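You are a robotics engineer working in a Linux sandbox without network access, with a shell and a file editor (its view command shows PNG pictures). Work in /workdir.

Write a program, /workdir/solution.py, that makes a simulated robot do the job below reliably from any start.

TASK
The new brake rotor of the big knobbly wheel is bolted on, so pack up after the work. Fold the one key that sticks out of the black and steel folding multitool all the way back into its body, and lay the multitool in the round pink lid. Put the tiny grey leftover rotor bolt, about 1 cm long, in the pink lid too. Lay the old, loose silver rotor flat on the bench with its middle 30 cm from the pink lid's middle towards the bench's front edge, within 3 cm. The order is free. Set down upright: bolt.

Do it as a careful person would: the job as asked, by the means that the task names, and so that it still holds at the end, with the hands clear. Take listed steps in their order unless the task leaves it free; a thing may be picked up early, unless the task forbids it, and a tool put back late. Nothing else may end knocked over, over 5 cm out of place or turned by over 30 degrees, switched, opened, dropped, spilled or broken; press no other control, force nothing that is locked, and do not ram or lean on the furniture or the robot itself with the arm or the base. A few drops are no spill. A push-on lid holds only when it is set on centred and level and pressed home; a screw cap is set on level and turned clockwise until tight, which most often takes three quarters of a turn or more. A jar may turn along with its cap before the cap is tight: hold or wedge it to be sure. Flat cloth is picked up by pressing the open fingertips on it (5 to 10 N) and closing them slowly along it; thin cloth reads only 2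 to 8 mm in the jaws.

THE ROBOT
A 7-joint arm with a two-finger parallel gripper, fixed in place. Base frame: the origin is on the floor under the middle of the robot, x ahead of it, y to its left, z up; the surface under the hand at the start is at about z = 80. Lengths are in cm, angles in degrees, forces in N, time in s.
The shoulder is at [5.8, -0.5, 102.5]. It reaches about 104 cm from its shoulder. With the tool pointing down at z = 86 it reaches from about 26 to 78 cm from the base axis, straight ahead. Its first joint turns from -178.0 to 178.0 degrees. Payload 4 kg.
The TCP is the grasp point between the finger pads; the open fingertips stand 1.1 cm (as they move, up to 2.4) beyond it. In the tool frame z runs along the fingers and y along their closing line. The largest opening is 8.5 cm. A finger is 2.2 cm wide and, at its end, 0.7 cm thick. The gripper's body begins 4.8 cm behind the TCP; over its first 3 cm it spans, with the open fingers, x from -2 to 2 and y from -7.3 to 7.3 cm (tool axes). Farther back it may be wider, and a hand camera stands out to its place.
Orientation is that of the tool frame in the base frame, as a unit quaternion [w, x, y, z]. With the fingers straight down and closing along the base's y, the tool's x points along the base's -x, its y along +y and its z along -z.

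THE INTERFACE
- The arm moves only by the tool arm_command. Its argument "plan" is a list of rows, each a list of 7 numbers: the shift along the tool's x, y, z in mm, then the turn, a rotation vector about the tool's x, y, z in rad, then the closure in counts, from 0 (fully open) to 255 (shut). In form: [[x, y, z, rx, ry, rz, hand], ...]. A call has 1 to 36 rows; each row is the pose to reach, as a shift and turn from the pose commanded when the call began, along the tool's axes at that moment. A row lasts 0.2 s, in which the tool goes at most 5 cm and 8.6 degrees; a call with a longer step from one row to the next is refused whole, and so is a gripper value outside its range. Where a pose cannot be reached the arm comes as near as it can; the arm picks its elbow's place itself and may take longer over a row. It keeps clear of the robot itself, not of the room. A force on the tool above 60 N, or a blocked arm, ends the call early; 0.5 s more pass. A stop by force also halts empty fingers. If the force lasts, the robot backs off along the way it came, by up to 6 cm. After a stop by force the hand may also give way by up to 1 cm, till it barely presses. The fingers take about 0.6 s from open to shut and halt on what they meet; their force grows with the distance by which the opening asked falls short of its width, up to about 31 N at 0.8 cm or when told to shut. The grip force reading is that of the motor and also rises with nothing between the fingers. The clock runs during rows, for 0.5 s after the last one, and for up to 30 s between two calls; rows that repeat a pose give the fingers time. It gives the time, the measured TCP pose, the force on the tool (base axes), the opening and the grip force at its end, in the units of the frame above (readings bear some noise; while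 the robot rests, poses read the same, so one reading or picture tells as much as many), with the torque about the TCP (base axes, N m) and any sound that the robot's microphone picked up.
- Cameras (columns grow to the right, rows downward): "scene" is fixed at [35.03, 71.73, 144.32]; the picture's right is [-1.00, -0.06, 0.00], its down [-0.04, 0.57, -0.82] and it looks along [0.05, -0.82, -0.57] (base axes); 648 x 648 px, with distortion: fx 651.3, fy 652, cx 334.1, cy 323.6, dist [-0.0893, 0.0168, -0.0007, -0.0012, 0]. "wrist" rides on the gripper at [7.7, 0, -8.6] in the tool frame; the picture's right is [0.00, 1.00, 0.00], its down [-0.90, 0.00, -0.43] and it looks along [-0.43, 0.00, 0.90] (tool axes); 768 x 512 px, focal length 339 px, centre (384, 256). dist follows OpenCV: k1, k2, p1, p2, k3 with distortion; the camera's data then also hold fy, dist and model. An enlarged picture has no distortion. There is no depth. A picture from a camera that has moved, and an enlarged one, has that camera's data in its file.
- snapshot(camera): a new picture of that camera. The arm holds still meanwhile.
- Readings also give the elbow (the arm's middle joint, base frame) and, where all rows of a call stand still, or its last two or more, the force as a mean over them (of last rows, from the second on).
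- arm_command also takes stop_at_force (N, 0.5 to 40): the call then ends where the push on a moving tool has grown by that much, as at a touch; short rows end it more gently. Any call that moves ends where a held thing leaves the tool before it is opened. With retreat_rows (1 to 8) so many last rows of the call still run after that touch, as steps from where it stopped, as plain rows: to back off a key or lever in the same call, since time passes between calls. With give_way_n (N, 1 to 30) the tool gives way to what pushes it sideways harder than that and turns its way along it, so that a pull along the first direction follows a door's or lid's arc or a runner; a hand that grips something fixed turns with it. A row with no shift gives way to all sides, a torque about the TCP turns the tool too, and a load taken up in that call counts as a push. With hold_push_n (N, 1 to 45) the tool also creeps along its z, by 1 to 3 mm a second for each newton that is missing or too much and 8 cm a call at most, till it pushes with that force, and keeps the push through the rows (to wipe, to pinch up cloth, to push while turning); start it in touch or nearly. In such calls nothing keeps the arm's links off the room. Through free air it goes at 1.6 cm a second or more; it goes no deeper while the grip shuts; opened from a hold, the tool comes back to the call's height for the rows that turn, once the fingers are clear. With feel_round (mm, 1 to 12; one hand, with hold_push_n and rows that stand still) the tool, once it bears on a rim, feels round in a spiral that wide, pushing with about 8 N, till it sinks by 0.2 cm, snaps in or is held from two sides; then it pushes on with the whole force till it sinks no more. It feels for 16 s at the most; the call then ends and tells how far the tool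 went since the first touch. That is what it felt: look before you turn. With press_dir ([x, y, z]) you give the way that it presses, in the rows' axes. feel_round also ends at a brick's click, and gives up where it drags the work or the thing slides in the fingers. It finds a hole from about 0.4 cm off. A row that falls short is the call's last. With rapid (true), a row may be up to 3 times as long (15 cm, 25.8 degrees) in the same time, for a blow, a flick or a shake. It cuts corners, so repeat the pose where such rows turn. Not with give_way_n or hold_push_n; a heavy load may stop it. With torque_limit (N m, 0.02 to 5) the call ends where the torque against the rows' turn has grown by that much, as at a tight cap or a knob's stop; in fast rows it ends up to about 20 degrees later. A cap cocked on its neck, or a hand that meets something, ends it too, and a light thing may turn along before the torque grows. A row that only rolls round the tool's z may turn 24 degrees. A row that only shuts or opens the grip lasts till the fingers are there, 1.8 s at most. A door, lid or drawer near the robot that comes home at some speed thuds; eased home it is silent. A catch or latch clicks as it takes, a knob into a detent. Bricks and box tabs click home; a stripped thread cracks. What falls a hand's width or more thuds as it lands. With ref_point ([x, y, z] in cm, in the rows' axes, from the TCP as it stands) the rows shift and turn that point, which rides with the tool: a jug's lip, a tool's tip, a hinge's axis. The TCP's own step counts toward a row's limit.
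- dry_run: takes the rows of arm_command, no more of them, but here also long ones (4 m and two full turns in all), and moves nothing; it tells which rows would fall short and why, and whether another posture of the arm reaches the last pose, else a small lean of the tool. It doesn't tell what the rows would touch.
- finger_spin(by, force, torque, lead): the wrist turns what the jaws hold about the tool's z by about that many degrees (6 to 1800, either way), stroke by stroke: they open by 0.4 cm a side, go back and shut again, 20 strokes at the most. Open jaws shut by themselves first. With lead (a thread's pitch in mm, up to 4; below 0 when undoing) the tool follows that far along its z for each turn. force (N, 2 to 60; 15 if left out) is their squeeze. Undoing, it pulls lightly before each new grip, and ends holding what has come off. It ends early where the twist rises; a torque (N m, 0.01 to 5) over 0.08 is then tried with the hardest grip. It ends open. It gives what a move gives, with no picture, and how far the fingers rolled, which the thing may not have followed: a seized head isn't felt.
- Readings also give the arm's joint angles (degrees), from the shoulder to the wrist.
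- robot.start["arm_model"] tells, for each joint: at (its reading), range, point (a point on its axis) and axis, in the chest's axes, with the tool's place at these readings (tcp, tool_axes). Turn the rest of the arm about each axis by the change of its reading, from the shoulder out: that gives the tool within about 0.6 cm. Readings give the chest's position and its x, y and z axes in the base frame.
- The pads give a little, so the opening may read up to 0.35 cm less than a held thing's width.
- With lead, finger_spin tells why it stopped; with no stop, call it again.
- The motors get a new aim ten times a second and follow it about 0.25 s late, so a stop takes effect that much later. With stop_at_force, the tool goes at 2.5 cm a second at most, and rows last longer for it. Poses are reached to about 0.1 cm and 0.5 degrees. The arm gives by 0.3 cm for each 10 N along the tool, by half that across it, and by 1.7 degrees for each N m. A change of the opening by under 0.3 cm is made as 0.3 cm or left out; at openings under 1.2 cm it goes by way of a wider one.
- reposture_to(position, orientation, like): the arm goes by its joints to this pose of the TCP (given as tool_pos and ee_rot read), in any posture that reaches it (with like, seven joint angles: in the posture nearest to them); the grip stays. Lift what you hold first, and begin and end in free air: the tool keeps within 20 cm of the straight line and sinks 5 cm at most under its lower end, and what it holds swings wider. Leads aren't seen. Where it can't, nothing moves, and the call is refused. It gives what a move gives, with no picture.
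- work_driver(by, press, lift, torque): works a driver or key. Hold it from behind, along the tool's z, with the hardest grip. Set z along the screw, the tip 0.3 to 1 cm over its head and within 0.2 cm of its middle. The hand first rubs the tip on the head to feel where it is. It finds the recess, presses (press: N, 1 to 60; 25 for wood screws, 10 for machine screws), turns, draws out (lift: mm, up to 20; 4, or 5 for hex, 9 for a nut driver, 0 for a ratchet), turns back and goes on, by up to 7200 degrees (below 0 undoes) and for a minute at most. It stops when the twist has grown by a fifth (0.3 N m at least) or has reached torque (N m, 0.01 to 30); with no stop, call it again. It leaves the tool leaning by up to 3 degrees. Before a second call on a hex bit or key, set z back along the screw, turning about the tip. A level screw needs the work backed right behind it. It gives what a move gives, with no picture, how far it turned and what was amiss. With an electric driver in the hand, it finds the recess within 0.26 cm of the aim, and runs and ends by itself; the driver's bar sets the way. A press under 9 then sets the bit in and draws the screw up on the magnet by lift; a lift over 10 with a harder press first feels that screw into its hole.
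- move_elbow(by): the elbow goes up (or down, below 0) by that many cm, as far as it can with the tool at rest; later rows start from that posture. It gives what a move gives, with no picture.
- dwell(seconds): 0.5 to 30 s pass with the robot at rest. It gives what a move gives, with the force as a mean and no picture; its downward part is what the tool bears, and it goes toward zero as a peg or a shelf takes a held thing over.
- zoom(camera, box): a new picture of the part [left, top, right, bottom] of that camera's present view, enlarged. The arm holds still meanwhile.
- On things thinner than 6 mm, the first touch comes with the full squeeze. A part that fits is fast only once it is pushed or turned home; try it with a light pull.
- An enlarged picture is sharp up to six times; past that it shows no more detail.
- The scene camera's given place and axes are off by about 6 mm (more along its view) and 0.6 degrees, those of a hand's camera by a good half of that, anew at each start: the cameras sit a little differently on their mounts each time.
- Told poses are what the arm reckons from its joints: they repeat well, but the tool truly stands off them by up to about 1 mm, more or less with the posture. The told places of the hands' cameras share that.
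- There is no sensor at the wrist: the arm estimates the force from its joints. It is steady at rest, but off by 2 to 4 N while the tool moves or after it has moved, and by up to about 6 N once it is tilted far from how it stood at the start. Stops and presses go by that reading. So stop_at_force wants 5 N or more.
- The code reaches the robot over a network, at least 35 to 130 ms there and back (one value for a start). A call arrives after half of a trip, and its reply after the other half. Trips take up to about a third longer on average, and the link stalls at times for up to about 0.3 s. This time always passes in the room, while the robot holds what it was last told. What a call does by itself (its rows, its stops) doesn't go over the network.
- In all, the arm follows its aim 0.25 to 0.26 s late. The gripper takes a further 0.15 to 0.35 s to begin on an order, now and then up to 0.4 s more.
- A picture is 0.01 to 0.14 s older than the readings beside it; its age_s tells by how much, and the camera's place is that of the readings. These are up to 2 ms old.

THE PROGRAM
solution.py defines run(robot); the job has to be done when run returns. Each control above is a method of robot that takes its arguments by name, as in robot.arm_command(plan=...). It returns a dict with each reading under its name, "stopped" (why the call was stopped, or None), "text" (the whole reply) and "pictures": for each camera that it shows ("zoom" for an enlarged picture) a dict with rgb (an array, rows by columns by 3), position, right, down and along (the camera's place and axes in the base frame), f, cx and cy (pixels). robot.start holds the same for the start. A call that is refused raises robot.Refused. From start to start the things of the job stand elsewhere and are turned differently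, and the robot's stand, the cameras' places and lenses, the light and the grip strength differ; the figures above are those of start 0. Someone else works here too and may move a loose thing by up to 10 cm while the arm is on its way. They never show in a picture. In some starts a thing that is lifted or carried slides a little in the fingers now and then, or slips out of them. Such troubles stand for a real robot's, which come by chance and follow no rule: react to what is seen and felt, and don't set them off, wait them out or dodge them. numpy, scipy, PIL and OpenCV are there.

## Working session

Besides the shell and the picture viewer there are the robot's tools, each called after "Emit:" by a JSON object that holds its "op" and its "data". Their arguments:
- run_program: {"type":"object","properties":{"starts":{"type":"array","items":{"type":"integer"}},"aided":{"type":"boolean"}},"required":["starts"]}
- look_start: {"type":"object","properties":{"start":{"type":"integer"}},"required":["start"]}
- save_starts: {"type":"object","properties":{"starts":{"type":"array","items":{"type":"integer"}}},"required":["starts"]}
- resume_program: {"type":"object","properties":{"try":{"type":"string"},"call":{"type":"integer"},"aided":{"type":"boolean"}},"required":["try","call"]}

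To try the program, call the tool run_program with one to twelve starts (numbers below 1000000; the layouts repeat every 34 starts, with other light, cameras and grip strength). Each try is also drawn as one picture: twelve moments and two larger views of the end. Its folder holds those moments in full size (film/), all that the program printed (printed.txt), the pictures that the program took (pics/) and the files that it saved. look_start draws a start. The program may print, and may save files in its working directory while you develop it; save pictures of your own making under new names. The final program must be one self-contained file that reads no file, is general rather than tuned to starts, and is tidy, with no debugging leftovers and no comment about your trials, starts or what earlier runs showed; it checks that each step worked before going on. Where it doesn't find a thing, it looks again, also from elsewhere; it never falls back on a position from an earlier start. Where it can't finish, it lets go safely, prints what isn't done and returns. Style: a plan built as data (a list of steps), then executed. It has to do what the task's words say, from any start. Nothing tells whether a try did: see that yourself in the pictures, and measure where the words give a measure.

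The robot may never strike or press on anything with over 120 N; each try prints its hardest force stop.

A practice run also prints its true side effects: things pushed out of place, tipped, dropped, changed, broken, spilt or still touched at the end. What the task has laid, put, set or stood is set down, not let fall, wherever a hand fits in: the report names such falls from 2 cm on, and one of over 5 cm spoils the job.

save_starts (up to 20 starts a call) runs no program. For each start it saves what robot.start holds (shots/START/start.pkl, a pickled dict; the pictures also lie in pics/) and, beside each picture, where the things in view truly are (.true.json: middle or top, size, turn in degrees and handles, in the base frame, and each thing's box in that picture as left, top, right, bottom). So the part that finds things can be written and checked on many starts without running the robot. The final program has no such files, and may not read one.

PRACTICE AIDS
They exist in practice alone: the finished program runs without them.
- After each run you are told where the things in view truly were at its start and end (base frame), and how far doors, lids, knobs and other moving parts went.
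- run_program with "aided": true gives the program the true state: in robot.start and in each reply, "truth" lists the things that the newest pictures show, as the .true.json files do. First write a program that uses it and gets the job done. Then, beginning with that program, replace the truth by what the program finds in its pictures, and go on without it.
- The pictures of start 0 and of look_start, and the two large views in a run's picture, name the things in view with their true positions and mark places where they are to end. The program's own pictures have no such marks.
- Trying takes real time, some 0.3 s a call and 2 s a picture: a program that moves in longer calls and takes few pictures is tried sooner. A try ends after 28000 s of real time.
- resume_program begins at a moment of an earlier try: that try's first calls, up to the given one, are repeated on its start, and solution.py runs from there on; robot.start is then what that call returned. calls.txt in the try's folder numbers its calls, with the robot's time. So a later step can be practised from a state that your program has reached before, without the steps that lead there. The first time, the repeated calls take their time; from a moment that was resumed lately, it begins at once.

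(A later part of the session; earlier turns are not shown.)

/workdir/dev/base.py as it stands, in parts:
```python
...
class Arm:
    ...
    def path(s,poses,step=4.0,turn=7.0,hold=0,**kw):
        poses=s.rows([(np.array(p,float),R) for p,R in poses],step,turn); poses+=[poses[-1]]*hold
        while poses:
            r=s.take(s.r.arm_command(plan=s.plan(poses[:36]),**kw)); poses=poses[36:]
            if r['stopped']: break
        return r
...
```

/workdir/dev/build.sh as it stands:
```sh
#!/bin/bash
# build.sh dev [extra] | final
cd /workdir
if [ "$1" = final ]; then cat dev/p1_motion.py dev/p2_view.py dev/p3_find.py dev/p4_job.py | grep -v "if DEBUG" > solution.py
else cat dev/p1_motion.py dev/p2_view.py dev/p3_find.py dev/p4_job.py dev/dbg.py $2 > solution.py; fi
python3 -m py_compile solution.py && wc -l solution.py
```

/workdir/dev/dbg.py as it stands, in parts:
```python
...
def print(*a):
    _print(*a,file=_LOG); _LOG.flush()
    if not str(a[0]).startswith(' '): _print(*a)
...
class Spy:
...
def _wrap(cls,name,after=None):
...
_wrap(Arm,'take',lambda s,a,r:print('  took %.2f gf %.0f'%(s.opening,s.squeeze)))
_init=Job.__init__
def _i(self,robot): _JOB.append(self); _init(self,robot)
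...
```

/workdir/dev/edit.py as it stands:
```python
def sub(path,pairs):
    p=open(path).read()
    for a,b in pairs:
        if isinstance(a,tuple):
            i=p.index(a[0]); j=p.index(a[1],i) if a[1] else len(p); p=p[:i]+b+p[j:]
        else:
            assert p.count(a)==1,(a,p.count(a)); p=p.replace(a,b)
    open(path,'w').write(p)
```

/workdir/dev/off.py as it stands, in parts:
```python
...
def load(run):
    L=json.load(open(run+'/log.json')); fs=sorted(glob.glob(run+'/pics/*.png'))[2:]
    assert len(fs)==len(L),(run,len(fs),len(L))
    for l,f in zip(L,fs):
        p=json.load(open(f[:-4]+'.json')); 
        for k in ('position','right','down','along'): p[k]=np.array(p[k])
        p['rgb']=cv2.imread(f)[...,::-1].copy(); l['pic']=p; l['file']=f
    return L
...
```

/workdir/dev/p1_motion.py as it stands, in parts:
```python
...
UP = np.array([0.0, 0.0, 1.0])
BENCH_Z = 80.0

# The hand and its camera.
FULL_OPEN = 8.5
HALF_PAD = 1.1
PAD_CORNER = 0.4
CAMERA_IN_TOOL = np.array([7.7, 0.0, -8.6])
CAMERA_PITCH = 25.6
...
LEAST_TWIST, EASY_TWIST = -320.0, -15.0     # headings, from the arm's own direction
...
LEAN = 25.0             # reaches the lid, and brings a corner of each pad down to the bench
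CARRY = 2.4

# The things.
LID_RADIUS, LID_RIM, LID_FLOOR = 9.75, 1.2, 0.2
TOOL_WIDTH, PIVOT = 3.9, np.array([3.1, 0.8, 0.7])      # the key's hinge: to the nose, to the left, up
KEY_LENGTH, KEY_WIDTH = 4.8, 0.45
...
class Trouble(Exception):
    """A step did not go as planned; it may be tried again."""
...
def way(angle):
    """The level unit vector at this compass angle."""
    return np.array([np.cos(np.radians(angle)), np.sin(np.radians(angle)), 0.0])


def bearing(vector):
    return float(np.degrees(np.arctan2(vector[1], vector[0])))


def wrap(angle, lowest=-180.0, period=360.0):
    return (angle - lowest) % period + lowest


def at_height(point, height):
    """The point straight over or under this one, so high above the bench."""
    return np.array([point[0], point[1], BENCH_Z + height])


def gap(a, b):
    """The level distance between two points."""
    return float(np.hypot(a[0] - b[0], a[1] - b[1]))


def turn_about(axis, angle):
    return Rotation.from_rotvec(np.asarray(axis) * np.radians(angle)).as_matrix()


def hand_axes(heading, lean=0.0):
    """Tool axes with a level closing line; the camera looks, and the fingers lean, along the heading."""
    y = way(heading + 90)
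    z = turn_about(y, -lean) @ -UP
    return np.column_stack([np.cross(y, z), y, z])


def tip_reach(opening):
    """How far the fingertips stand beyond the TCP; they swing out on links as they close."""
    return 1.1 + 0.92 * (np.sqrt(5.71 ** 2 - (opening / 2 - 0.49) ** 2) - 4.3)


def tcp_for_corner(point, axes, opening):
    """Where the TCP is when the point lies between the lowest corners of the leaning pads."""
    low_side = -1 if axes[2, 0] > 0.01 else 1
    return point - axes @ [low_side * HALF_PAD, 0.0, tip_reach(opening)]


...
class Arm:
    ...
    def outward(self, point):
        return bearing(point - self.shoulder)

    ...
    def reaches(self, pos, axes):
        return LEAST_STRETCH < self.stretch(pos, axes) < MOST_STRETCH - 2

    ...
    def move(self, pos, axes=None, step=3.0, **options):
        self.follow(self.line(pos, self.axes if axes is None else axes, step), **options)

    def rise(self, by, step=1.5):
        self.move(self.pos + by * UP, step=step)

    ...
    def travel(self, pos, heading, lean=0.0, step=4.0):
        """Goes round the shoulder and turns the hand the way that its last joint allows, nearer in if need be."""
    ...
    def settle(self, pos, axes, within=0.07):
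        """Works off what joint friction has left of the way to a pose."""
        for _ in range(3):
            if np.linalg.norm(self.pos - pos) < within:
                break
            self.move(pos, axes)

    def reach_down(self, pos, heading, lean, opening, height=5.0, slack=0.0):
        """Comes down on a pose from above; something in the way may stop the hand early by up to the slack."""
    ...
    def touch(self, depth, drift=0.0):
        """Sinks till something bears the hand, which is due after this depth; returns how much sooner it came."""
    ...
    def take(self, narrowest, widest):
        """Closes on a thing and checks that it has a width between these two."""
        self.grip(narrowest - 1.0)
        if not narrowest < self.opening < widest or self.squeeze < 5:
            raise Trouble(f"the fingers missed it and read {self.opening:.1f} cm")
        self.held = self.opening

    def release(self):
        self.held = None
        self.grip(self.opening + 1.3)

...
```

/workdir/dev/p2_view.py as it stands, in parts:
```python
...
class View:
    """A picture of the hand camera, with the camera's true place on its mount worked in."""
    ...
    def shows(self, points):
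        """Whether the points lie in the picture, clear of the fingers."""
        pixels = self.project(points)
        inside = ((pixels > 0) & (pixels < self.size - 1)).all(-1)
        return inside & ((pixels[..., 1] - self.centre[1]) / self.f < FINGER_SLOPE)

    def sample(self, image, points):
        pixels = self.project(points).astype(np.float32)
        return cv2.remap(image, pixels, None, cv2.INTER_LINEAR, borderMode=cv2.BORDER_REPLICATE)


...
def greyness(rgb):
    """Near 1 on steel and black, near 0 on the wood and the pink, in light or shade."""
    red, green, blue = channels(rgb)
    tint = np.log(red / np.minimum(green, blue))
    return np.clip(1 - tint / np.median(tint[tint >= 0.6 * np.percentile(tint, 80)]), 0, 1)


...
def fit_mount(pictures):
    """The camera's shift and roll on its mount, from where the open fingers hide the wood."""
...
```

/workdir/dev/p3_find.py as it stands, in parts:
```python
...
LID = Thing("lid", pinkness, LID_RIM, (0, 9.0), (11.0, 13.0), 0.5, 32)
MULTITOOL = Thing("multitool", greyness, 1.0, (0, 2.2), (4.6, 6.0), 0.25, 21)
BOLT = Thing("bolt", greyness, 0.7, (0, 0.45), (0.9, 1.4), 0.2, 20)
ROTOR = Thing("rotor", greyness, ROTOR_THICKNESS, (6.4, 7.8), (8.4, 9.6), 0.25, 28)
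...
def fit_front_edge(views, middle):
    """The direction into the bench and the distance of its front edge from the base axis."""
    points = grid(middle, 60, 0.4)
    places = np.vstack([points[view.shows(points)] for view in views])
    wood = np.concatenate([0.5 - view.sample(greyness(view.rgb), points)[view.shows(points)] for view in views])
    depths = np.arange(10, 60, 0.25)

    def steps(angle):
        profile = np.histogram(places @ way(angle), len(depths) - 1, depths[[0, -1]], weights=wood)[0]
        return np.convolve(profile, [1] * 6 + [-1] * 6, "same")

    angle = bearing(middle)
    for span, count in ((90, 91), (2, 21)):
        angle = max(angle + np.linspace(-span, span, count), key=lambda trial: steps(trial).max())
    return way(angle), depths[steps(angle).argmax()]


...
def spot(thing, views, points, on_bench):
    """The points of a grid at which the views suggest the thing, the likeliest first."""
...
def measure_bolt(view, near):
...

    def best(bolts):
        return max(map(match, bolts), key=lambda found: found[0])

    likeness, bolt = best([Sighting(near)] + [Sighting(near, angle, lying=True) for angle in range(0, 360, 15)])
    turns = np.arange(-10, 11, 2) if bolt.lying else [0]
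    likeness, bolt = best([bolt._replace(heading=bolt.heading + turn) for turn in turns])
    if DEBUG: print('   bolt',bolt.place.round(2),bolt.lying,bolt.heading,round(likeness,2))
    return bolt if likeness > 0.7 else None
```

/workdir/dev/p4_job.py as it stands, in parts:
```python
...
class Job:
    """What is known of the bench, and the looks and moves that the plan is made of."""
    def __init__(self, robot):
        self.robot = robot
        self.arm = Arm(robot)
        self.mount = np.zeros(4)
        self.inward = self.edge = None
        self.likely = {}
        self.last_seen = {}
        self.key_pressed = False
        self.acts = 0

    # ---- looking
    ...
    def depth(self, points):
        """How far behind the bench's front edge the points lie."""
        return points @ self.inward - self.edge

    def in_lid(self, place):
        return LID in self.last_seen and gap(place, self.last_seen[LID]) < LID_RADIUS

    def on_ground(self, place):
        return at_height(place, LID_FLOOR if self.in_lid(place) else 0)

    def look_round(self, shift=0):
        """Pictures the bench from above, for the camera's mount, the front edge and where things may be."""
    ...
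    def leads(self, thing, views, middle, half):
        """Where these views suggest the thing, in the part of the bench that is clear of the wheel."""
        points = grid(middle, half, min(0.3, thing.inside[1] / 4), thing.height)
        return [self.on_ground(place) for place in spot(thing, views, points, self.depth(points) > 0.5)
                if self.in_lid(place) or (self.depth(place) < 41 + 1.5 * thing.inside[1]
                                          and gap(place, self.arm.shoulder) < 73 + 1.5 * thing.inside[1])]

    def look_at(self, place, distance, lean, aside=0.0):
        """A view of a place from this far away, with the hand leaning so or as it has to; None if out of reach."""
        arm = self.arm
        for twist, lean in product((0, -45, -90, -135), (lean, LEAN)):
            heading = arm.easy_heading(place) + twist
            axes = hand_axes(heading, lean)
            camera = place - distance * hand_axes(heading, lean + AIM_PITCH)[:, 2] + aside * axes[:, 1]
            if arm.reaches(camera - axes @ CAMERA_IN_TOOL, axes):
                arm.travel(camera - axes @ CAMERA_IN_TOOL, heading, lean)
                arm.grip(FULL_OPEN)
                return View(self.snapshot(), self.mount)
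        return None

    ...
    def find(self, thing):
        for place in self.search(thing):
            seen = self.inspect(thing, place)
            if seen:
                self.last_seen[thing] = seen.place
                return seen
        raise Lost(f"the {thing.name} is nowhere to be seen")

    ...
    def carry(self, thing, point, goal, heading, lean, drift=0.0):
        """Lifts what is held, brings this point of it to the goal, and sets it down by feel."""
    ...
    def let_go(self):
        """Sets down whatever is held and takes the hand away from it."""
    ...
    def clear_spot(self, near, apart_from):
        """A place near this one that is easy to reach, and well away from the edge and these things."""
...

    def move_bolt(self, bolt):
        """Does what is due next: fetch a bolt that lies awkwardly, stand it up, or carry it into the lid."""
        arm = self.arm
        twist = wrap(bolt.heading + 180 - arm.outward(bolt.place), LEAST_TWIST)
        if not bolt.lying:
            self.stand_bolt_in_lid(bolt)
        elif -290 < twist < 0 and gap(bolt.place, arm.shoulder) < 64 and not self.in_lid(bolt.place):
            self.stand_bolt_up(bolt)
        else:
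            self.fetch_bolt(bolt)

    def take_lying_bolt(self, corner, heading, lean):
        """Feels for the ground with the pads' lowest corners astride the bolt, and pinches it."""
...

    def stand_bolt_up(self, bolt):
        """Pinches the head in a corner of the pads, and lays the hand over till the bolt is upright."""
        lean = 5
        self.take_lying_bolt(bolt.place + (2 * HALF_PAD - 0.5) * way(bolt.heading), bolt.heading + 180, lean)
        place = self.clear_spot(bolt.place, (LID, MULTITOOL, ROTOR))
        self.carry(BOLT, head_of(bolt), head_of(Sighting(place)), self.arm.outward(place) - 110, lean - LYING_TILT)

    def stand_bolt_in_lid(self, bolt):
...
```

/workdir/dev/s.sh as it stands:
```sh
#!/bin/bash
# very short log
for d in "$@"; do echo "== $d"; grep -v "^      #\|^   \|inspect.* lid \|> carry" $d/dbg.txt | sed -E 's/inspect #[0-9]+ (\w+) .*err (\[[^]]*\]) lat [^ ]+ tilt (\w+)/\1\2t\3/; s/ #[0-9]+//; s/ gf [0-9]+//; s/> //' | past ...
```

```bash
cd /workdir
head -8 runs/029_start40/dbg.txt | cut -c1-150; head -5 runs/029_start40/calls.txt | cut -c1-400; python3 -c "
import pickle;d=pickle.load(open('shots/6/start.pkl','rb'));print(d['joint angles'],d['tool_pos'],d['ee_rot'],d['elbow'])"
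echo; grep "tool \[\|inspect.*multitool" runs/029_start46/dbg.txt | tail -32 | head -12| cut -c1-110; dev/s.sh runs/029_start47 | sed "s/Working on '[^']*'//g" | cut -c380-1500;  dev/s.sh runs/029_start43 | cut -c500-1300
```

```text
  > look_round #0
      #1 t1 arm rows1  p[45.45, 29.74, 102.84] F[0.0, 0.0, 0.0] op8.53 gf0 j[29, 27, -13, 75, 6, 78, 138] 
      #2 t3 arm rows4  p[39.51, 25.13, 110.99] F[0.9, 0.3, 0.5] op8.53 gf0 j[26, 15, -14, 78, 4, 88, 140] 
      #3 t6 rep rows0  p[39.52, 25.14, 111.07] F[-0.6, -0.3, 0.6] op8.53 gf0 j[34, 15, -4, 78, 1, 88, 90] 
      #5 t8 arm rows7  p[25.19, 43.73, 112.87] F[-0.3, 0.5, 0.8] op8.53 gf0 j[58, 24, -14, 62, 6, 95, 86] 
      #7 t10 arm rows5  p[8.87, 47.5, 113.13] F[-0.5, -1.3, -0.1] op8.53 gf0 j[75, 24, -20, 62, 8, 95, 84] 
      #9 t11 arm rows5  p[-7.67, 45.34, 112.98] F[-1.6, -0.9, 1.2] op8.53 gf0 j[91, 25, -28, 62, 12, 95, 82] 
      #11 t14 arm rows5  p[-22.47, 37.96, 113.07] F[-0.2, 0.3, 0.9] op8.53 gf0 j[96, 34, -66, 61, 32, 101, 66] 
1 1.3 s arm_command
2 2.6 s arm_command
3 5.9 s reposture_to
4 6.0 s snapshot
5 8.1 s arm_command
[26.5, 27.1, -13.1, 76.4, 6.1, 77.1, 140.4] [46.51, 28.14, 102.13] [0.0, 0.0, 1.0, 0.0] [23.3, 8.0, 140.02]

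   tool [59.29 17.78 85.05] 0.16 [0.21 0.28]
  inspect #287 multitool None 
   spot multitool [([80.2, 37.3], 0.67), ([96.4, 31.0], 0.54), ([67.3, 50.2], 0.49)]
  inspect #300 multitool None 
   spot multitool [([53.8, 10.0], 0.1), ([58.6, 19.6], 0.1)]
   tool [ 55.03   9.22 150.3 ] 0.15 [0.77 0.41]
   tool [58.65 19.59 23.69] 0.13 [0.31 0.68]
  inspect #304 multitool None 
  inspect #309 multitool None 
   spot multitool [([96.1, -12.5], 0.72), ([80.5, 37.3], 0.67), ([28.0, 94.0], 0.42)]
  inspect #322 multitool None 
   spot multitool [([53.8, 10.0], 0.08)]

ng_key; took 0.44; multitool[-0.03 -0.03]t0 dyaw 0.2 key 59.4; press_key; touch 0.06; multitool[ 0.04 -0.04]t0 dyaw 0.5 key -0.0; multitool[ 0.1 -0.06]t0 dyaw 0.4 key -0.0; take_multitool; took 3.89; touch -0.01; multitool[0.24 0.03]t0 dyaw -0.6 key -0.0; bolt[0.01 0.01]t0; stand_bolt_in_lid; took 0.92;: it slipped out of the fingers.; let_go; inspect bolt None ; look_round; mount [ 0.27 -0.1 0.21 -0.11] inward 45.0 edge 28.0; bolt[-0. -0.06]t74; stand_bolt_up; touch -0.01; took 0.88; touch -0.03; bolt[ 0.05 -0.03]t0; stand_bolt_in_lid; took 0.92;: it slipped out of the fingers.; let_go; bolt[-0.02 -0.03]t74; fetch_bolt;: something is in the way of the fingers.; let_go; bolt[-0.06 -0.04]t74; fetch_bolt;: something is in the way of the fingers.; let_go; bolt[-0.04 -0.04]t74; fetch_bolt;: something is in the way of the fingers.; let_go; bolt[-0.01 -0.04]t74; fetch_bolt;: something is in the way of the fingers.; let_go; bolt[-0. -0.05]t74; fetch_bolt;: something is in the way of the fingers.; let_go; bolt[-0.08 0. ]t74; fetch_bolt;: something is in the way of the fingers.; let_go; bolt[-0.09 0.02]t74; fetch

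t0 dyaw -0.3 key -0.0; bolt[ 0.11 -0.06]t0; stand_bolt_in_lid; took 0.92; touch 0.02; bolt[ 0.06 -0.04]t74; fetch_bolt; touch 0.15; took 0.92; touch -0.24; bolt[ 0.02 -0.03]t74; stand_bolt_up; touch 0.07; took 0.88; touch 0.24; bolt[ 0.11 -0.03]t0; stand_bolt_in_lid; took 0.88; touch 0.03; bolt[ 0.11 -0.12]t0; rotor[ 0.12 -0.11]t0; touch 0.19; rotor[ 0.03 -0.09]t0; multitool[ 0.26 -0.07]t0 dyaw -0.1 key -0.0; multitool[ 0.27 -0.06]t0 dyaw -0.1 key -0.0; bolt[ 0.14 -0.14]t0; rotor[ 0.08 -0.08]t0;All done.;time 427 calls 226
```

```bash
cd /workdir; ls runs/029_start40/pics | head -8 | paste -sd' '; f=$(ls runs/029_start40/pics/*wrist.png | sed -n 2p); g=$(ls runs/029_start47/pics/*zoom.png | sed -n 8p); h=$(ls runs/029_start47/pics/*wrist.png | sed -n 45p); python3 - <<EOF
import cv2,numpy as np
a=[cv2.resize(cv2.imread(f),(510,340),interpolation=cv2.INTER_AREA) for f in ("$f","$g")]
cv2.imwrite('tmp/m.png',np.hstack(a))
EOF
grep "inspect.*bolt\|inspect.* lid" runs/029_start47/dbg.txt | sed -n '5,30p' | awk '{print $3,$4,$5,$7,$9}' | paste -sd' '
```

```text
000_scene.json 000_scene.png 000_wrist.json 000_wrist.png 005_wrist.json 005_wrist.png 007_wrist.json 007_wrist.png
lid ([77.29, 30.87, 0, False) bolt None    bolt ([60.54, 17.61, 36, True) lid ([77.29, 30.85, 0, False) bolt ([55.85, 21.57, 0, False) lid ([77.25, 30.88, 0, False) bolt ([70.43, 27.27, 99, True) lid ([76.65, 30.58, 0, False) bolt ([69.71, 27.06, 96, True) lid ([76.24, 30.34, 0, False) bolt ([69.22, 26.95, 98, True) lid ([75.94, 30.18, 0, False) bolt ([68.86, 26.86, 96, True) lid ([75.5, 29.96, 0, False) bolt ([68.38, 26.75, 94, True) lid ([75.15, 29.82, 0, False) bolt ([68.0, 26.7, 94, True) lid ([75.08, 29.81, 0, False) bolt ([67.89, 26.72, 94, True) lid ([74.84, 29.65, 0, False) bolt ([67.64, 26.65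, 92, True) lid ([74.71, 29.61, 0, False) bolt ([67.5, 26.62, 92, True) lid ([74.49, 29.48, 0, False) bolt ([67.21, 26.58, 92, True) lid ([74.37, 29.43, 0, False)
```

View /workdir/tmp/m.png

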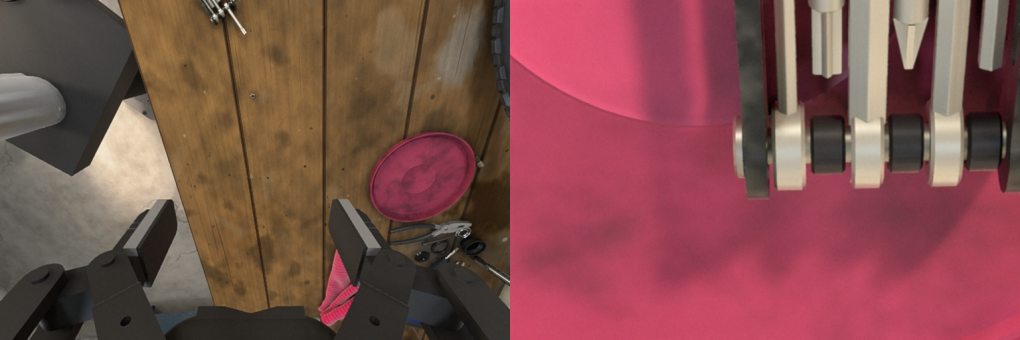

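```bash
cd /workdir; python3 - <<'EOF'
import sys; sys.path.insert(0,'dev')
from edit import sub
sub('dev/p3_find.py',[
(("    wood = np.concatenate([0.5","    angle = bearing(middle)"),
'''    grey = np.concatenate([view.sample(greyness(view.rgb), points)[view.shows(points)] for view in views])
    depths = np.arange(10, 60, 0.25)

    def steps(angle):
        """How much less grey it is behind each line than before it, times how much of the line is seen."""
        counts, sums = (np.convolve(np.histogram(places @ way(angle), depths, weights=weights)[0], np.ones(6), "valid")
                        for weights in (None, grey))
        means = sums / np.maximum(counts, 1)
        return (means[:-6] - means[6:]) * np.minimum(counts[:-6], counts[6:])

'''),
("depths[steps(angle).argmax()]","depths[6 + steps(angle).argmax()]"),
])
sub('dev/p1_motion.py',[
("PAD_CORNER = 0.4\n","PAD_CORNER, FINGER_THICKNESS = 0.4, 0.7\n"),
("LID_RADIUS, LID_RIM, LID_FLOOR = 9.75, 1.2, 0.2","LID_RADIUS, LID_WALL, LID_RIM, LID_FLOOR = 9.75, 0.5, 1.2, 0.2"),
("TOOL_WIDTH, PIVOT = 3.9, np.array([3.1, 0.8, 0.7])      #","TOOL_LENGTH, TOOL_WIDTH = 7.6, 3.9\nPIVOT = np.array([3.1, 0.8, 0.7])       #"),
("CARRY = 2.4\n","""CARRY = 2.4
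BOLT_OPENING = 1.9
# Ways to pinch a bolt off the ground: a lean, and how far from the pads' lowest corner the bolt then is.
BOLT_PINCHES = ((-15, 0.6), (-25, 0.3), (-35, 0.13), (-1, 1.1), (-8, 0.3), (-1, 0.35), (-1, 1.85))
"""),
])
sub('dev/p4_job.py',[
("        self.last_seen = {}\n","        self.last_seen = {}\n        self.sightings = {}\n        self.failed_headings = []\n"),
("                self.last_seen[thing] = seen.place\n","                self.sightings[thing], self.last_seen[thing] = seen, seen.place\n"),
("(0, -45, -90, -135), (lean, LEAN))","(0, -45, -90, -135), (lean, LEAN, LEAN + 10))"),
(("    def move_bolt(self, bolt):","    def stand_bolt_up"),
'''    def room_at(self, points):
        """The least level distance of these points from the lid's rim and the multitool."""
        from_middle = np.linalg.norm((points - self.last_seen[LID])[..., :2], axis=-1)
        room = np.abs(from_middle - LID_RADIUS + LID_WALL / 2).min() - LID_WALL / 2
        if MULTITOOL in self.sightings:
            tool = self.sightings[MULTITOOL]
            local = np.abs((points - tool.place) @ turn_about(UP, tool.heading))[..., :2]
            room = min(room, (local - [TOOL_LENGTH / 2, TOOL_WIDTH / 2]).max(axis=-1).min())
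        return room

    def move_bolt(self, bolt):
        """Does what is due next: fetch the bolt from an awkward place, stand it up, or carry it into the lid."""
        arm = self.arm
        twist = wrap(bolt.heading + 180 - arm.outward(bolt.place), LEAST_TWIST)
        handy = -290 < twist < 0 and gap(bolt.place, arm.shoulder) < 64 and not self.in_lid(bolt.place)
        if self.room_at(bolt.place) < 3 or (bolt.lying and not handy):
            self.fetch_bolt(bolt)
        elif bolt.lying:
            self.stand_bolt_up(bolt)
        else:
            self.stand_bolt_in_lid(bolt)

    def pinch_off_ground(self, corner, heading, lean):
        """Feels for the ground with the pads' lowest corners astride the bolt, and pinches it."""
        arm = self.arm
        pos = tcp_for_corner(corner + 0.6 * UP, hand_axes(heading, lean), BOLT_OPENING)
        arm.reach_down(pos, heading, lean, BOLT_OPENING)
        if arm.touch(0.6) > 0.35:
            raise Trouble("something is in the way of the fingers")
        arm.rise(0.08)
        arm.take(0.4, 1.3)

    def pinches(self, bolt):
        """Each pinch that has reach and room, after its cost: across the head is best, by both ends will do."""
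        arm = self.arm
        span = BOLT_OPENING / 2 + FINGER_THICKNESS
        jaws = np.array(list(product(np.linspace(-HALF_PAD, HALF_PAD, 6), np.linspace(-span, span, 8),
                                     tip_reach(BOLT_OPENING) - np.linspace(0, 1.6, 5))))
        for heading, (lean, inset) in product(arm.outward(bolt.place) + np.arange(-290, -65, 5), BOLT_PINCHES):
            axes = hand_axes(heading, lean)
            to_middle = -0.3 * bolt.lying * (way(bolt.heading) @ axes[:, 1]) * axes[:, 1]
            corner = bolt.place + to_middle + inset * way(heading)
            pos = tcp_for_corner(corner, axes, BOLT_OPENING)
            points = pos + jaws @ axes.T
            room = self.room_at(points[points[:, 2] < BENCH_Z + LID_RIM + 0.2])
            if room > -0.1 and arm.reaches(pos, axes):
                askew = bolt.lying * abs(wrap(heading - bolt.heading, -90, 180))
                failures = sum(abs(wrap(heading - failed)) < 12 for failed in self.failed_headings)
                cost = min(askew, 120 - askew - 2 * lean) + 150 * max(0, 0.45 - room) + 25 * failures
                yield cost, corner, heading, lean

    def fetch_bolt(self, bolt):
        """Takes the bolt as it is and puts it down where there is room, turned so that it can be stood up."""
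        best = min(self.pinches(bolt), key=lambda pinch: pinch[0], default=None)
        if best is None:
            raise Trouble("there is no room for the fingers")
        _, corner, heading, lean = best
        self.failed_headings.append(heading)
        self.pinch_off_ground(corner, heading, lean)
        self.failed_headings.clear()
        place = self.clear_spot(bolt.place, (LID, MULTITOOL, ROTOR))
        self.carry(BOLT, bolt.place, place, self.arm.outward(place) - 235, lean)

'''),
("self.take_lying_bolt(bolt.place + (2","self.pinch_off_ground(bolt.place + (2"),
])
sub('dev/dbg.py',[("_init=Job.__init__","_wrap(Job,'pinch_off_ground',None)\n_pog=Job.pinch_off_ground\ndef _p(s,c,h,l):\n    b=s.sightings[BOLT]; print('  pinch twist %.0f lean %d askew %.0f d %.1f'%(wrap(h-s.arm.outward(c),-320),l,wrap(h-b.heading,-90,180),gap(b.place,s.last_seen[LID]))); _pog(s,c,h,l)\nJob.pinch_off_ground=_p\n_init=Job.__init__"),
("_wrap(Job,'pinch_off_ground',None)\n","")])
EOF
cat > tmp/l8.py <<'EOF'
import sys,time,pickle; sys.path.insert(0,'dev'); from off import *
DEBUG=False
for f in ('p1_motion','p2_view','p3_find'): exec(open(f'dev/{f}.py').read())
o=[]
for run in sorted(glob.glob('runs/02[79]*')):
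    L=json.load(open(run+'/log.json')); fs=sorted(glob.glob(run+'/pics/*.png'))[2:8]; P=[]
    for f in fs:
        p=json.load(open(f[:-4]+'.json'))
        for k in ('position','right','down','along'): p[k]=np.array(p[k])
        p['rgb']=cv2.imread(f)[...,::-1].copy(); P.append(p)
    v=View(P[0],np.zeros(4)); a,e=fit_front_edge([v],v.position)
    s='%s: %.1f %.1f'%(run[14:],bearing(a),e)
    if '40' not in run:
        m=fit_mount(P[1:6]); a,e=fit_front_edge([View(p,m) for p in P[1:6]],50*a); s+=' -> %.1f %.1f'%(bearing(a),e)
    o.append(s)
print('; '.join(o)); o=[]
for k in range(34):
    d=pickle.load(open(f'shots/{k}/start.pkl','rb')); a,e=fit_front_edge([View(d['pictures']['wrist'],np.zeros(4))],np.array(d['tool_pos'])); o.append('%.0f/%.0f'%(bearing(a),bearing(np.array(d['tool_pos'])-[5.8,0,0])))
print(' '.join(o))
EOF
python3 tmp/l8.py
cat > dev/x8.py <<'EOF'

def run(robot):
    robot=Spy(robot); job=Job(robot); arm=job.arm; job.look_round()
    for inside,hgt in ((1,0.1),(0,0.1),(1,0.7),(0,0.7)):
        lid=job.find(LID).place; c0=np.array(robot.T['pink lid']['top']); u=way(arm.outward(lid)); h=arm.outward(lid)-180; ax=hand_axes(h,-1)
        r0,r1=(7.5,10.2) if inside else (11.5,9.0)
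        z=hgt+0.2*inside
        p=[tcp_for_corner(at_height(c0-(r+(0 if inside else 2.2))*u,z),ax,0) for r in (r0,r1)]
        arm.reach_down(p[0],h,-1,0); arm.move(p[1],step=0.15); arm.settle(p[1],ax); arm.move(p[0],step=0.5); arm.rise(6)
        job.find(LID); d=(np.array(robot.T['pink lid']['top'])-c0)@u
        print(' X inside',inside,'height',hgt,'wall at %.2f'%(r1+d))
EOF
dev/build.sh dev dev/x8.py
```

```text
0: -0.1 28.8 -> 0.1 28.2; 2: 45.6 33.5 -> 45.2 33.0; 22: 44.6 28.2 -> 45.2 28.0; 29: 44.8 28.0 -> 45.4 28.0; 31: 46.0 28.0 -> 45.4 28.2; 5: 45.3 27.8 -> 45.3 28.2; 35: 45.2 28.0 -> 45.2 28.0; 37: 45.0 33.2 -> 45.2 33.0; 38: 45.4 32.5 -> 44.8 33.0; 40: 45.5 28.2; 41: -0.1 24.0 -> -0.1 23.0; 43: 44.8 32.8 -> 45.2 33.0; 44: 45.8 28.2 -> 44.8 28.2; 46: 45.4 33.5 -> 45.2 33.2; 47: 45.6 27.5 -> 45.4 28.0; 48: 45.2 27.2 -> 44.8 28.2; 49: 0.8 23.2 -> -0.0 23.0; 50: 45.4 28.2 -> 45.4 28.0
-7/11 45/29 45/54 45/15 45/2 45/70 45/35 2/4 -0/-66 45/28 45/58 45/3 45/65 45/65 45/78 -14/16 45/42 45/-7 45/23 45/5 45/47 -24/0 45/71 -0/-45 45/86 45/80 45/6 45/38 -15/25 44/1 44/62 45/18 44/-11 44/11
1034 solution.py
```

Emit:
{"op": "run_program", "data": {"starts": [41], "aided": true}}

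```text
start 41: the program ran to its end; ended at 130 s after 65 calls; force stops 0; side effects: none; picture: runs/030_start41/film.png
truly, at the start (base frame, cm): star key middle [54.7, -21.8, 81.4], turned to 152.0 degrees (shut 0.0, open 180.0); folding multitool middle [53.5, -17.5, 80.7], turned -85.0 degrees; pink lid top [71.6, -27.8, 80.2], turned -90.0 degrees; spare bolt middle [47.5, -11.0, 80.5], turned 159.0 degrees; slotted brake rotor middle [60.0, 20.0, 80.1], turned -90.0 degrees; front bench boards top [40.0, 5.0, 80.0], turned -90.0 degrees; thinnest hex key middle [54.6, -15.2, 80.7], turned to -0.0 degrees (shut 0.0, open 180.0); four millimetre key middle [52.6, -16.0, 80.7], turned to -0.0 degrees (shut 0.0, open 180.0); five millimetre key middle [53.7, -16.2, 80.7], turned to -0.0 degrees (shut 0.0, open 180.0); rotor bolt middle [83.1, 3.8, 115.3], turned -88.0 degrees; wavy brake rotor middle [83.4, 4.8, 117.3], turned -88.0 degrees; rotor bolt middle [83.6, 2.6, 117.1], turned -88.0 degrees; three millimetre key middle [52.3, -19.5, 80.7], turned to -0.0 degrees (shut 0.0, open 180.0); cross-head key middle [53.4, -19.3, 80.7], turned to -0.0 degrees (shut 0.0, open 180.0); mountain bike wheel middle [86.3, 4.9, 116.5], turned -88.0 degrees; mountain bike axle middle [87.9, 5.0, 116.0], turned to -0.0 degrees (shut 0.0, open 360.0)
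truly, at the end (base frame, cm): star key middle [54.7, -21.8, 81.4], turned to 152.0 degrees (shut 0.0, open 180.0); folding multitool middle [53.5, -17.5, 80.7], turned -85.0 degrees; pink lid top [71.6, -27.7, 80.2], turned -90.0 degrees; spare bolt middle [47.5, -11.0, 80.5], turned 159.0 degrees; slotted brake rotor middle [60.0, 20.0, 80.1], turned -90.0 degrees; front bench boards top [40.0, 5.0, 80.0], turned -90.0 degrees; pink tub lid middle [71.6, -27.7, 80.6], turned -90.0 degrees; cross-head key middle [53.4, -19.3, 80.7], turned to -0.0 degrees (shut 0.0, open 180.0); thinnest hex key middle [54.6, -15.2, 80.7], turned to -0.0 degrees (shut 0.0, open 180.0); five millimetre key middle [53.7, -16.2, 80.7], turned to -0.0 degrees (shut 0.0, open 180.0); four millimetre key middle [52.6, -16.0, 80.7], turned to -0.0 degrees (shut 0.0, open 180.0); cable adjuster middle [81.9, -25.1, 80.4], turned 129.0 degrees; combination pliers middle [76.1, -40.7, 80.5], turned -173.0 degrees; pliers handle middle [75.7, -42.5, 80.5], turned to 0.0 degrees (shut 0.0, open 32.0); long cap bolt middle [78.6, -44.9, 80.3], turned -167.0 degrees; rotor bolt middle [83.1, 3.8, 115.3], turned -88.0 degrees
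truly, parts that move: star key turns from 0 (shut) to 180 (open) degrees: 152 at the start, 152 to 152 on the way, 152 at the end; thinnest hex key turns from 0 (shut) to 180 (open) degrees: -0 at the start, -0 to -0 on the way, -0 at the end; four millimetre key turns from 0 (shut) to 180 (open) degrees: -0 at the start, -0 to -0 on the way, -0 at the end; five millimetre key turns from 0 (shut) to 180 (open) degrees: -0 at the start, -0 to -0 on the way, -0 at the end; three millimetre key turns from 0 (shut) to 180 (open) degrees: -0 at the start, -0 to -0 on the way, -0 at the end; cross-head key turns from 0 (shut) to 180 (open) degrees: -0 at the start, -0 to -0 on the way, -0 at the end; mountain bike axle turns from 0 (shut) to 360 (open) degrees: -0 at the start, -0 to -0 on the way, -0 at the end; wheel cassette turns from 0 (shut) to 360 (open) degrees: 0 at the start, 0 to 0 on the way, 0 at the end
```

```bash
cd /workdir; grep " X " runs/030_start41/dbg.txt
```

```text
 X inside 1 height 0.1 wall at 9.44
 X inside 0 height 0.1 wall at 9.76
 X inside 1 height 0.7 wall at 9.31
 X inside 0 height 0.7 wall at 9.85
```

```bash
cd /workdir
cat > dev/x9.py <<'EOF'

def run(robot):
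    robot=Spy(robot); job=Job(robot); arm=job.arm; job.look_round(); rng=np.random.default_rng(int(abs(arm.joints[0])*10))
    def drop(thing,point,goal,heading,lean,drift=0):
        inh=arm.axes.T@(point-arm.pos); lid=job.last_seen[LID]
        goal=at_height(lid-(9.55+rng.choice([-1,1])*rng.uniform(0.6,1.6))*way(arm.outward(lid)+rng.uniform(-50,50)),0)
        for k in range(30):
            h=arm.outward(goal)+rng.uniform(-290,-70); pos=goal-hand_axes(h,lean)@inh+1.5*UP
            if arm.reaches(pos,hand_axes(h,lean)): break
        arm.rise(2.4); arm.travel(pos+0.9*UP,h,lean,step=2); arm.move(pos); arm.release(); arm.rise(6); job.last_seen[BOLT]=job.on_ground(goal); print(' X dropped')
    job.carry=drop; tr=0
    for i in range(16):
        try:
            job.find(LID); job.fetch_bolt(job.find(BOLT)); tr=0
        except (Trouble,robot.Refused) as e:
            print(' trouble',e); job.let_go(); tr+=1
            if isinstance(e,Lost) or tr>4: break
    print(robot.T['pink lid']['top'])
EOF
dev/build.sh dev dev/x9.py
```

```text
1041 solution.py
```

Emit:
{"op": "run_program", "data": {"starts": [47], "aided": true}}

```text
start 47: the program ran to its end; ended at 290 s after 142 calls; force stops 0; side effects: none; picture: runs/031_start47/film.png
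truly, at the start (base frame, cm): star key middle [56.1, 23.5, 81.4], turned to 152.0 degrees (shut 0.0, open 180.0); folding multitool middle [51.6, 23.8, 80.7], turned -14.0 degrees; pink lid top [77.3, 31.0, 80.2], turned -45.0 degrees; spare bolt middle [41.0, 21.2, 80.5], turned 40.0 degrees; slotted brake rotor middle [35.3, 56.6, 80.1], turned -45.0 degrees; front bench boards top [31.8, 31.8, 80.0], turned -45.0 degrees; thinnest hex key middle [49.9, 25.6, 80.7], turned to -0.0 degrees (shut 0.0, open 180.0); four millimetre key middle [49.9, 23.4, 80.7], turned to -0.0 degrees (shut 0.0, open 180.0); five millimetre key middle [50.5, 24.4, 80.7], turned to -0.0 degrees (shut 0.0, open 180.0); cross-head key middle [53.2, 23.1, 80.7], turned to -0.0 degrees (shut 0.0, open 180.0); three millimetre key middle [53.1, 22.0, 80.7], turned to -0.0 degrees (shut 0.0, open 180.0); rotor bolt middle [64.3, 61.0, 117.1], turned -43.0 degrees; wavy brake rotor middle [62.6, 62.4, 117.3], turned -43.0 degrees
truly, at the end (base frame, cm): star key middle [56.1, 23.8, 81.4], turned to 152.1 degrees (shut 0.0, open 180.0); folding multitool middle [51.6, 23.8, 80.7], turned -11.0 degrees; pink lid top [77.3, 31.0, 80.2], turned -45.0 degrees; spare bolt middle [66.5, 32.7, 80.5], turned 135.0 degrees; slotted brake rotor middle [35.3, 56.6, 80.1], turned -45.0 degrees; front bench boards top [31.8, 31.8, 80.0], turned -45.0 degrees; four millimetre key middle [50.0, 23.3, 80.7], turned to -0.0 degrees (shut 0.0, open 180.0); five millimetre key middle [50.4, 24.3, 80.7], turned to -0.0 degrees (shut 0.0, open 180.0); three millimetre key middle [53.3, 22.2, 80.7], turned to -0.0 degrees (shut 0.0, open 180.0); thinnest hex key middle [49.7, 25.6, 80.7], turned to -0.0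 degrees (shut 0.0, open 180.0); cross-head key middle [53.3, 23.2, 80.7], turned to -0.0 degrees (shut 0.0, open 180.0)
truly, parts that move: star key turns from 0 (shut) to 180 (open) degrees: 152 at the start, 152 to 152.1 on the way, 152.1 at the end; thinnest hex key turns from 0 (shut) to 180 (open) degrees: -0 at the start, -0 to -0 on the way, -0 at the end; four millimetre key turns from 0 (shut) to 180 (open) degrees: -0 at the start, -0 to -0 on the way, -0 at the end; five millimetre key turns from 0 (shut) to 180 (open) degrees: -0 at the start, -0 to -0 on the way, -0 at the end; cross-head key turns from 0 (shut) to 180 (open) degrees: -0 at the start, -0 to -0 on the way, -0 at the end; three millimetre key turns from 0 (shut) to 180 (open) degrees: -0 at the start, -0 to -0 on the way, -0 at the end; mountain bike axle turns from 0 (shut) to 360 (open) degrees: -0 at the start, -0 to -0 on the way, -0 at the end; pliers handle turns from 0 (shut) to 32 (open) degrees: 0 at the start, 0 to 0 on the way, 0 at the end
[77.3, 31.0, 80.2]
```

```bash
cd /workdir; dev/s.sh runs/031_start47 | sed 's/; X dropped;/\n/g; s/fetch_bolt; //g; s/let_go; //g'
```

```text
== runs/031_start47
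 look_round; mount [ 0.27 -0.1 0.25 -0.11] inward 45.4 edge 28.0; bolt[-0.03 0.01]t0; pinch twist -291 lean -15 askew -78 d 37.7; touch 0.01; took 0.88
 inspect bolt None ; look_round; mount [ 0.26 -0.1 0.27 -0.17] inward 45.4 edge 28.0; bolt[-5.8 -9.61]t0; pinch twist -215 lean -15 askew 1 d 18.2; touch 0.02; trouble the fingers missed it and read 0.0 cm; bolt[-6.14 -9.69]t0; pinch twist -230 lean -15 askew -14 d 18.5; touch 0.03; trouble the fingers missed it and read 0.0 cm; bolt[-6.02 -9.05]t0; pinch twist -200 lean -15 askew 11 d 18.1; touch 0.03; trouble the fingers missed it and read 0.0 cm; bolt[-6.01 -9.17]t0; pinch twist -215 lean -15 askew -0 d 18.2; touch -0.01; trouble the fingers missed it and read 0.0 cm; bolt[-6.03 -9.12]t0; pinch twist -185 lean -15 askew 26 d 18.2; touch 0.03; trouble the fingers missed it and read 0.0 cm; let_go;[77.3, 31.0, 80.2]
```

```bash
cd /workdir; grep "spot bolt\|   bolt\|inspect.*bolt" runs/031_start47/dbg.txt | sed -n 4,16p | cut -c1-130; cat > tmp/l3.py <<'EOF'
import sys,time; sys.path.insert(0,'dev'); from off import *
DEBUG=False
for f in ('p1_motion','p2_view','p3_find'): exec(open(f'dev/{f}.py').read())
rows=[]; L=load('runs/031_start47'); Z=[i for i,l in enumerate(L) if l['kind']=='zoom']
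for i in Z[1:7]:
    l=L[i]; im=l['pic']['rgb'][...,::-1]; g=(greyness(l['pic']['rgb'])*255).astype(np.uint8)
    rows.append(cv2.resize(np.vstack([im[106:406,234:534],np.dstack([g]*3)[106:406,234:534]]),None,fx=.6,fy=.6,interpolation=cv2.INTER_AREA))
cv2.imwrite('tmp/m.png',np.hstack(rows))
EOF
python3 tmp/l3.py
```

```text
  inspect #19 bolt ([40.97, 21.21, 80.0], 0, False, False) err [-0.03  0.01] lat 0.02 tilt 0
   spot bolt [([66.6, 32.8], 0.75), ([63.6, 23.6], 0.21), ([61.2, 45.6], -0.03)]
   bolt [63.21 23.18 80.  ] False 0.0 0.38
  inspect #40 bolt None 
   spot bolt [([86.1, 17.0], 0.67), ([66.3, 32.6], 0.6), ([92.6, -13.2], 0.49)]
   spot bolt [([66.5, 32.6], 0.57), ([60.6, 23.0], 0.45), ([54.3, 21.3], 0.29)]
   bolt [61.   23.02 80.  ] True 347 0.74
  inspect #56 bolt ([61.0, 23.02, 80.0], 347, False, True) err [-5.8  -9.61] lat -8.64 tilt 0
   spot bolt [([66.5, 32.6], 0.62), ([53.2, 25.2], 0.44), ([60.3, 22.9], 0.44)]
   bolt [60.65 22.94 80.  ] True 347 0.77
  inspect #74 bolt ([60.65, 22.94, 80.0], 347, False, True) err [-6.14 -9.69] lat -8.74 tilt 0
   spot bolt [([66.5, 32.6], 0.63), ([60.4, 23.6], 0.45), ([53.1, 25.3], 0.41)]
   bolt [60.77 23.61 80.  ] True 353 0.77
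```

View /workdir/tmp/m.png

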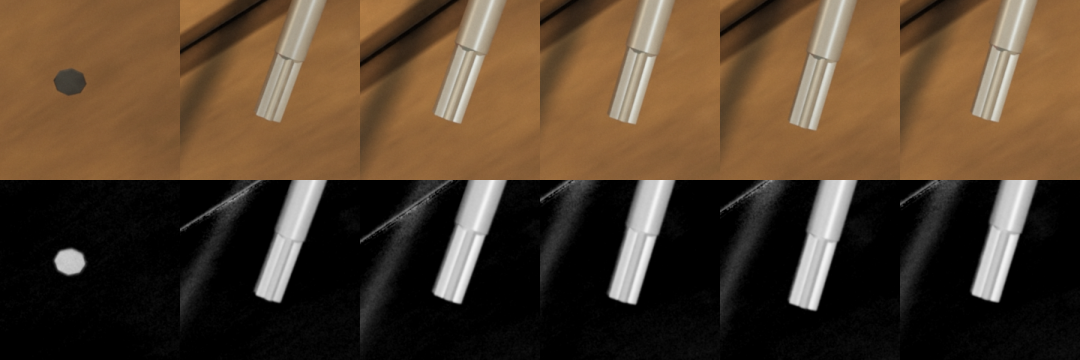

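```bash
cd /workdir; python3 - <<'EOF'
import sys; sys.path.insert(0,'dev')
from edit import sub
sub('dev/p3_find.py',[("likeness > 0.7 else","likeness > 0.8 else")])
sub('dev/p4_job.py',[
(("        return [self.on_ground(place) for place in spot(","    def look_at("),
'''        return [self.on_ground(place) for place in spot(thing, views, points, self.depth(points) > 0.5)
                if self.in_lid(place) or (self.depth(place) < FREE_DEPTH + thing.inside[1]
                                          and gap(place, self.arm.shoulder) < FREE_RADIUS + thing.inside[1])]

''')])
sub('dev/p1_motion.py',[("BENCH_Z = 80.0\n","BENCH_Z = 80.0\nFREE_DEPTH, FREE_RADIUS = 47.0, 78.0        # the bench is clear of the wheel and in reach this far\n")])
EOF
dev/build.sh dev dev/x9.py
```

```text
1042 solution.py
```

Emit:
{"op": "run_program", "data": {"starts": [47], "aided": true}}

```text
start 47: the program ran to its end; ended at 458 s after 237 calls; force stops 0; side effects: spare bolt tipped; picture: runs/032_start47/film.png
truly, at the start (base frame, cm): star key middle [56.1, 23.5, 81.4], turned to 152.0 degrees (shut 0.0, open 180.0); folding multitool middle [51.6, 23.8, 80.7], turned -14.0 degrees; pink lid top [77.3, 31.0, 80.2], turned -45.0 degrees; spare bolt middle [41.0, 21.2, 80.5], turned 40.0 degrees; slotted brake rotor middle [35.3, 56.6, 80.1], turned -45.0 degrees; front bench boards top [31.8, 31.8, 80.0], turned -45.0 degrees; thinnest hex key middle [49.9, 25.6, 80.7], turned to -0.0 degrees (shut 0.0, open 180.0); four millimetre key middle [49.9, 23.4, 80.7], turned to -0.0 degrees (shut 0.0, open 180.0); five millimetre key middle [50.5, 24.4, 80.7], turned to -0.0 degrees (shut 0.0, open 180.0); cross-head key middle [53.2, 23.1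, 80.7], turned to -0.0 degrees (shut 0.0, open 180.0); three millimetre key middle [53.1, 22.0, 80.7], turned to -0.0 degrees (shut 0.0, open 180.0); rotor bolt middle [64.3, 61.0, 117.1], turned -43.0 degrees; wavy brake rotor middle [62.6, 62.4, 117.3], turned -43.0 degrees
truly, at the end (base frame, cm): star key middle [56.1, 23.5, 81.4], turned to 152.0 degrees (shut 0.0, open 180.0); folding multitool middle [51.6, 23.8, 80.7], turned -14.0 degrees; pink lid top [78.1, 30.7, 80.2], turned -44.0 degrees; spare bolt middle [68.8, 35.3, 80.5], turned 174.0 degrees; slotted brake rotor middle [35.3, 56.6, 80.1], turned -45.0 degrees; front bench boards top [31.8, 31.8, 80.0], turned -45.0 degrees; four millimetre key middle [49.9, 23.4, 80.7], turned to -0.0 degrees (shut 0.0, open 180.0); five millimetre key middle [50.5, 24.4, 80.7], turned to -0.0 degrees (shut 0.0, open 180.0); thinnest hex key middle [49.9, 25.6, 80.7], turned to -0.0 degrees (shut 0.0, open 180.0); three millimetre key middle [53.1, 22.0, 80.7], turned to -0.0 degrees (shut 0.0, open 180.0); cross-head key middle [53.2, 23.1, 80.7], turned to -0.0 degrees (shut 0.0, open 180.0)
truly, parts that move: star key turns from 0 (shut) to 180 (open) degrees: 152 at the start, 152 to 152 on the way, 152 at the end; thinnest hex key turns from 0 (shut) to 180 (open) degrees: -0 at the start, -0 to -0 on the way, -0 at the end; four millimetre key turns from 0 (shut) to 180 (open) degrees: -0 at the start, -0 to -0 on the way, -0 at the end; five millimetre key turns from 0 (shut) to 180 (open) degrees: -0 at the start, -0 to -0 on the way, -0 at the end; cross-head key turns from 0 (shut) to 180 (open) degrees: -0 at the start, -0 to -0 on the way, -0 at the end; three millimetre key turns from 0 (shut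) to 180 (open) degrees: -0 at the start, -0 to -0 on the way, -0 at the end; mountain bike axle turns from 0 (shut) to 360 (open) degrees: -0 at the start, -0 to -0 on the way, -0 at the end; pliers handle turns from 0 (shut) to 32 (open) degrees: 0 at the start, 0 to 0 on the way, 0 at the end
[78.1, 30.7, 80.2]
```

```bash
cd /workdir; dev/s.sh runs/032_start47 | sed 's/; X dropped;/\n/g; s/fetch_bolt; //g; s/let_go; //g'; grep "^   bolt" runs/032_start47/dbg.txt | awk '{print $NF}' | paste -sd' '
```

```text
== runs/032_start47
 look_round; mount [ 0.26 -0.1 0.25 -0.11] inward 45.4 edge 28.0; bolt[-0.02 0.02]t0; pinch twist -291 lean -15 askew -78 d 37.7; touch 0.03; took 0.92
 bolt[0.06 0.09]t0; pinch twist -185 lean -1 askew 19 d 10.5; touch 0.06; took 0.88
 bolt[-0.02 -0.07]t0; pinch twist -145 lean -8 askew 56 d 8.2; touch 0.02; trouble the fingers missed it and read 0.0 cm; bolt[ 0.05 -0.05]t74; pinch twist -165 lean -15 askew 0 d 3.5; touch 0.01; took 0.92; trouble it slipped out of the fingers; bolt[ 0.03 -0.05]t74; pinch twist -135 lean -15 askew -1 d 6.1; touch -0.03; took 0.92; trouble it slipped out of the fingers; bolt[-0.01 -0.04]t74; pinch twist -155 lean -15 askew 0 d 6.8; touch 0.04; took 0.88
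 bolt[ 0.05 -0.04]t74; pinch twist -241 lean -1 askew 2 d 11.6; touch 0.07; took 0.92
 bolt[ 0.01 -0.01]t74; pinch twist -200 lean -8 askew -52 d 8.3; touch 0.02; took 0.92
 bolt[ 0.01 -0.05]t74; pinch twist -185 lean -1 askew -9 d 8.3; touch -0.03; took 0.92
 bolt[ 0.15 -0. ]t180; trouble there is no room for the fingers; bolt[ 0.16 -0.03]t180; trouble there is no room for the fingers; bolt[0.12 0. ]t180; trouble there is no room for the fingers; bolt[ 0.15 -0.02]t180; trouble there is no room for the fingers; bolt[ 0.13 -0.01]t180; trouble there is no room for the fingers; let_go;[78.1, 30.7, 80.2]
0.92 0.93 0.93 0.94 0.96 0.96 0.95 0.92 0.87 0.93 0.93 0.94 0.94 0.94
```

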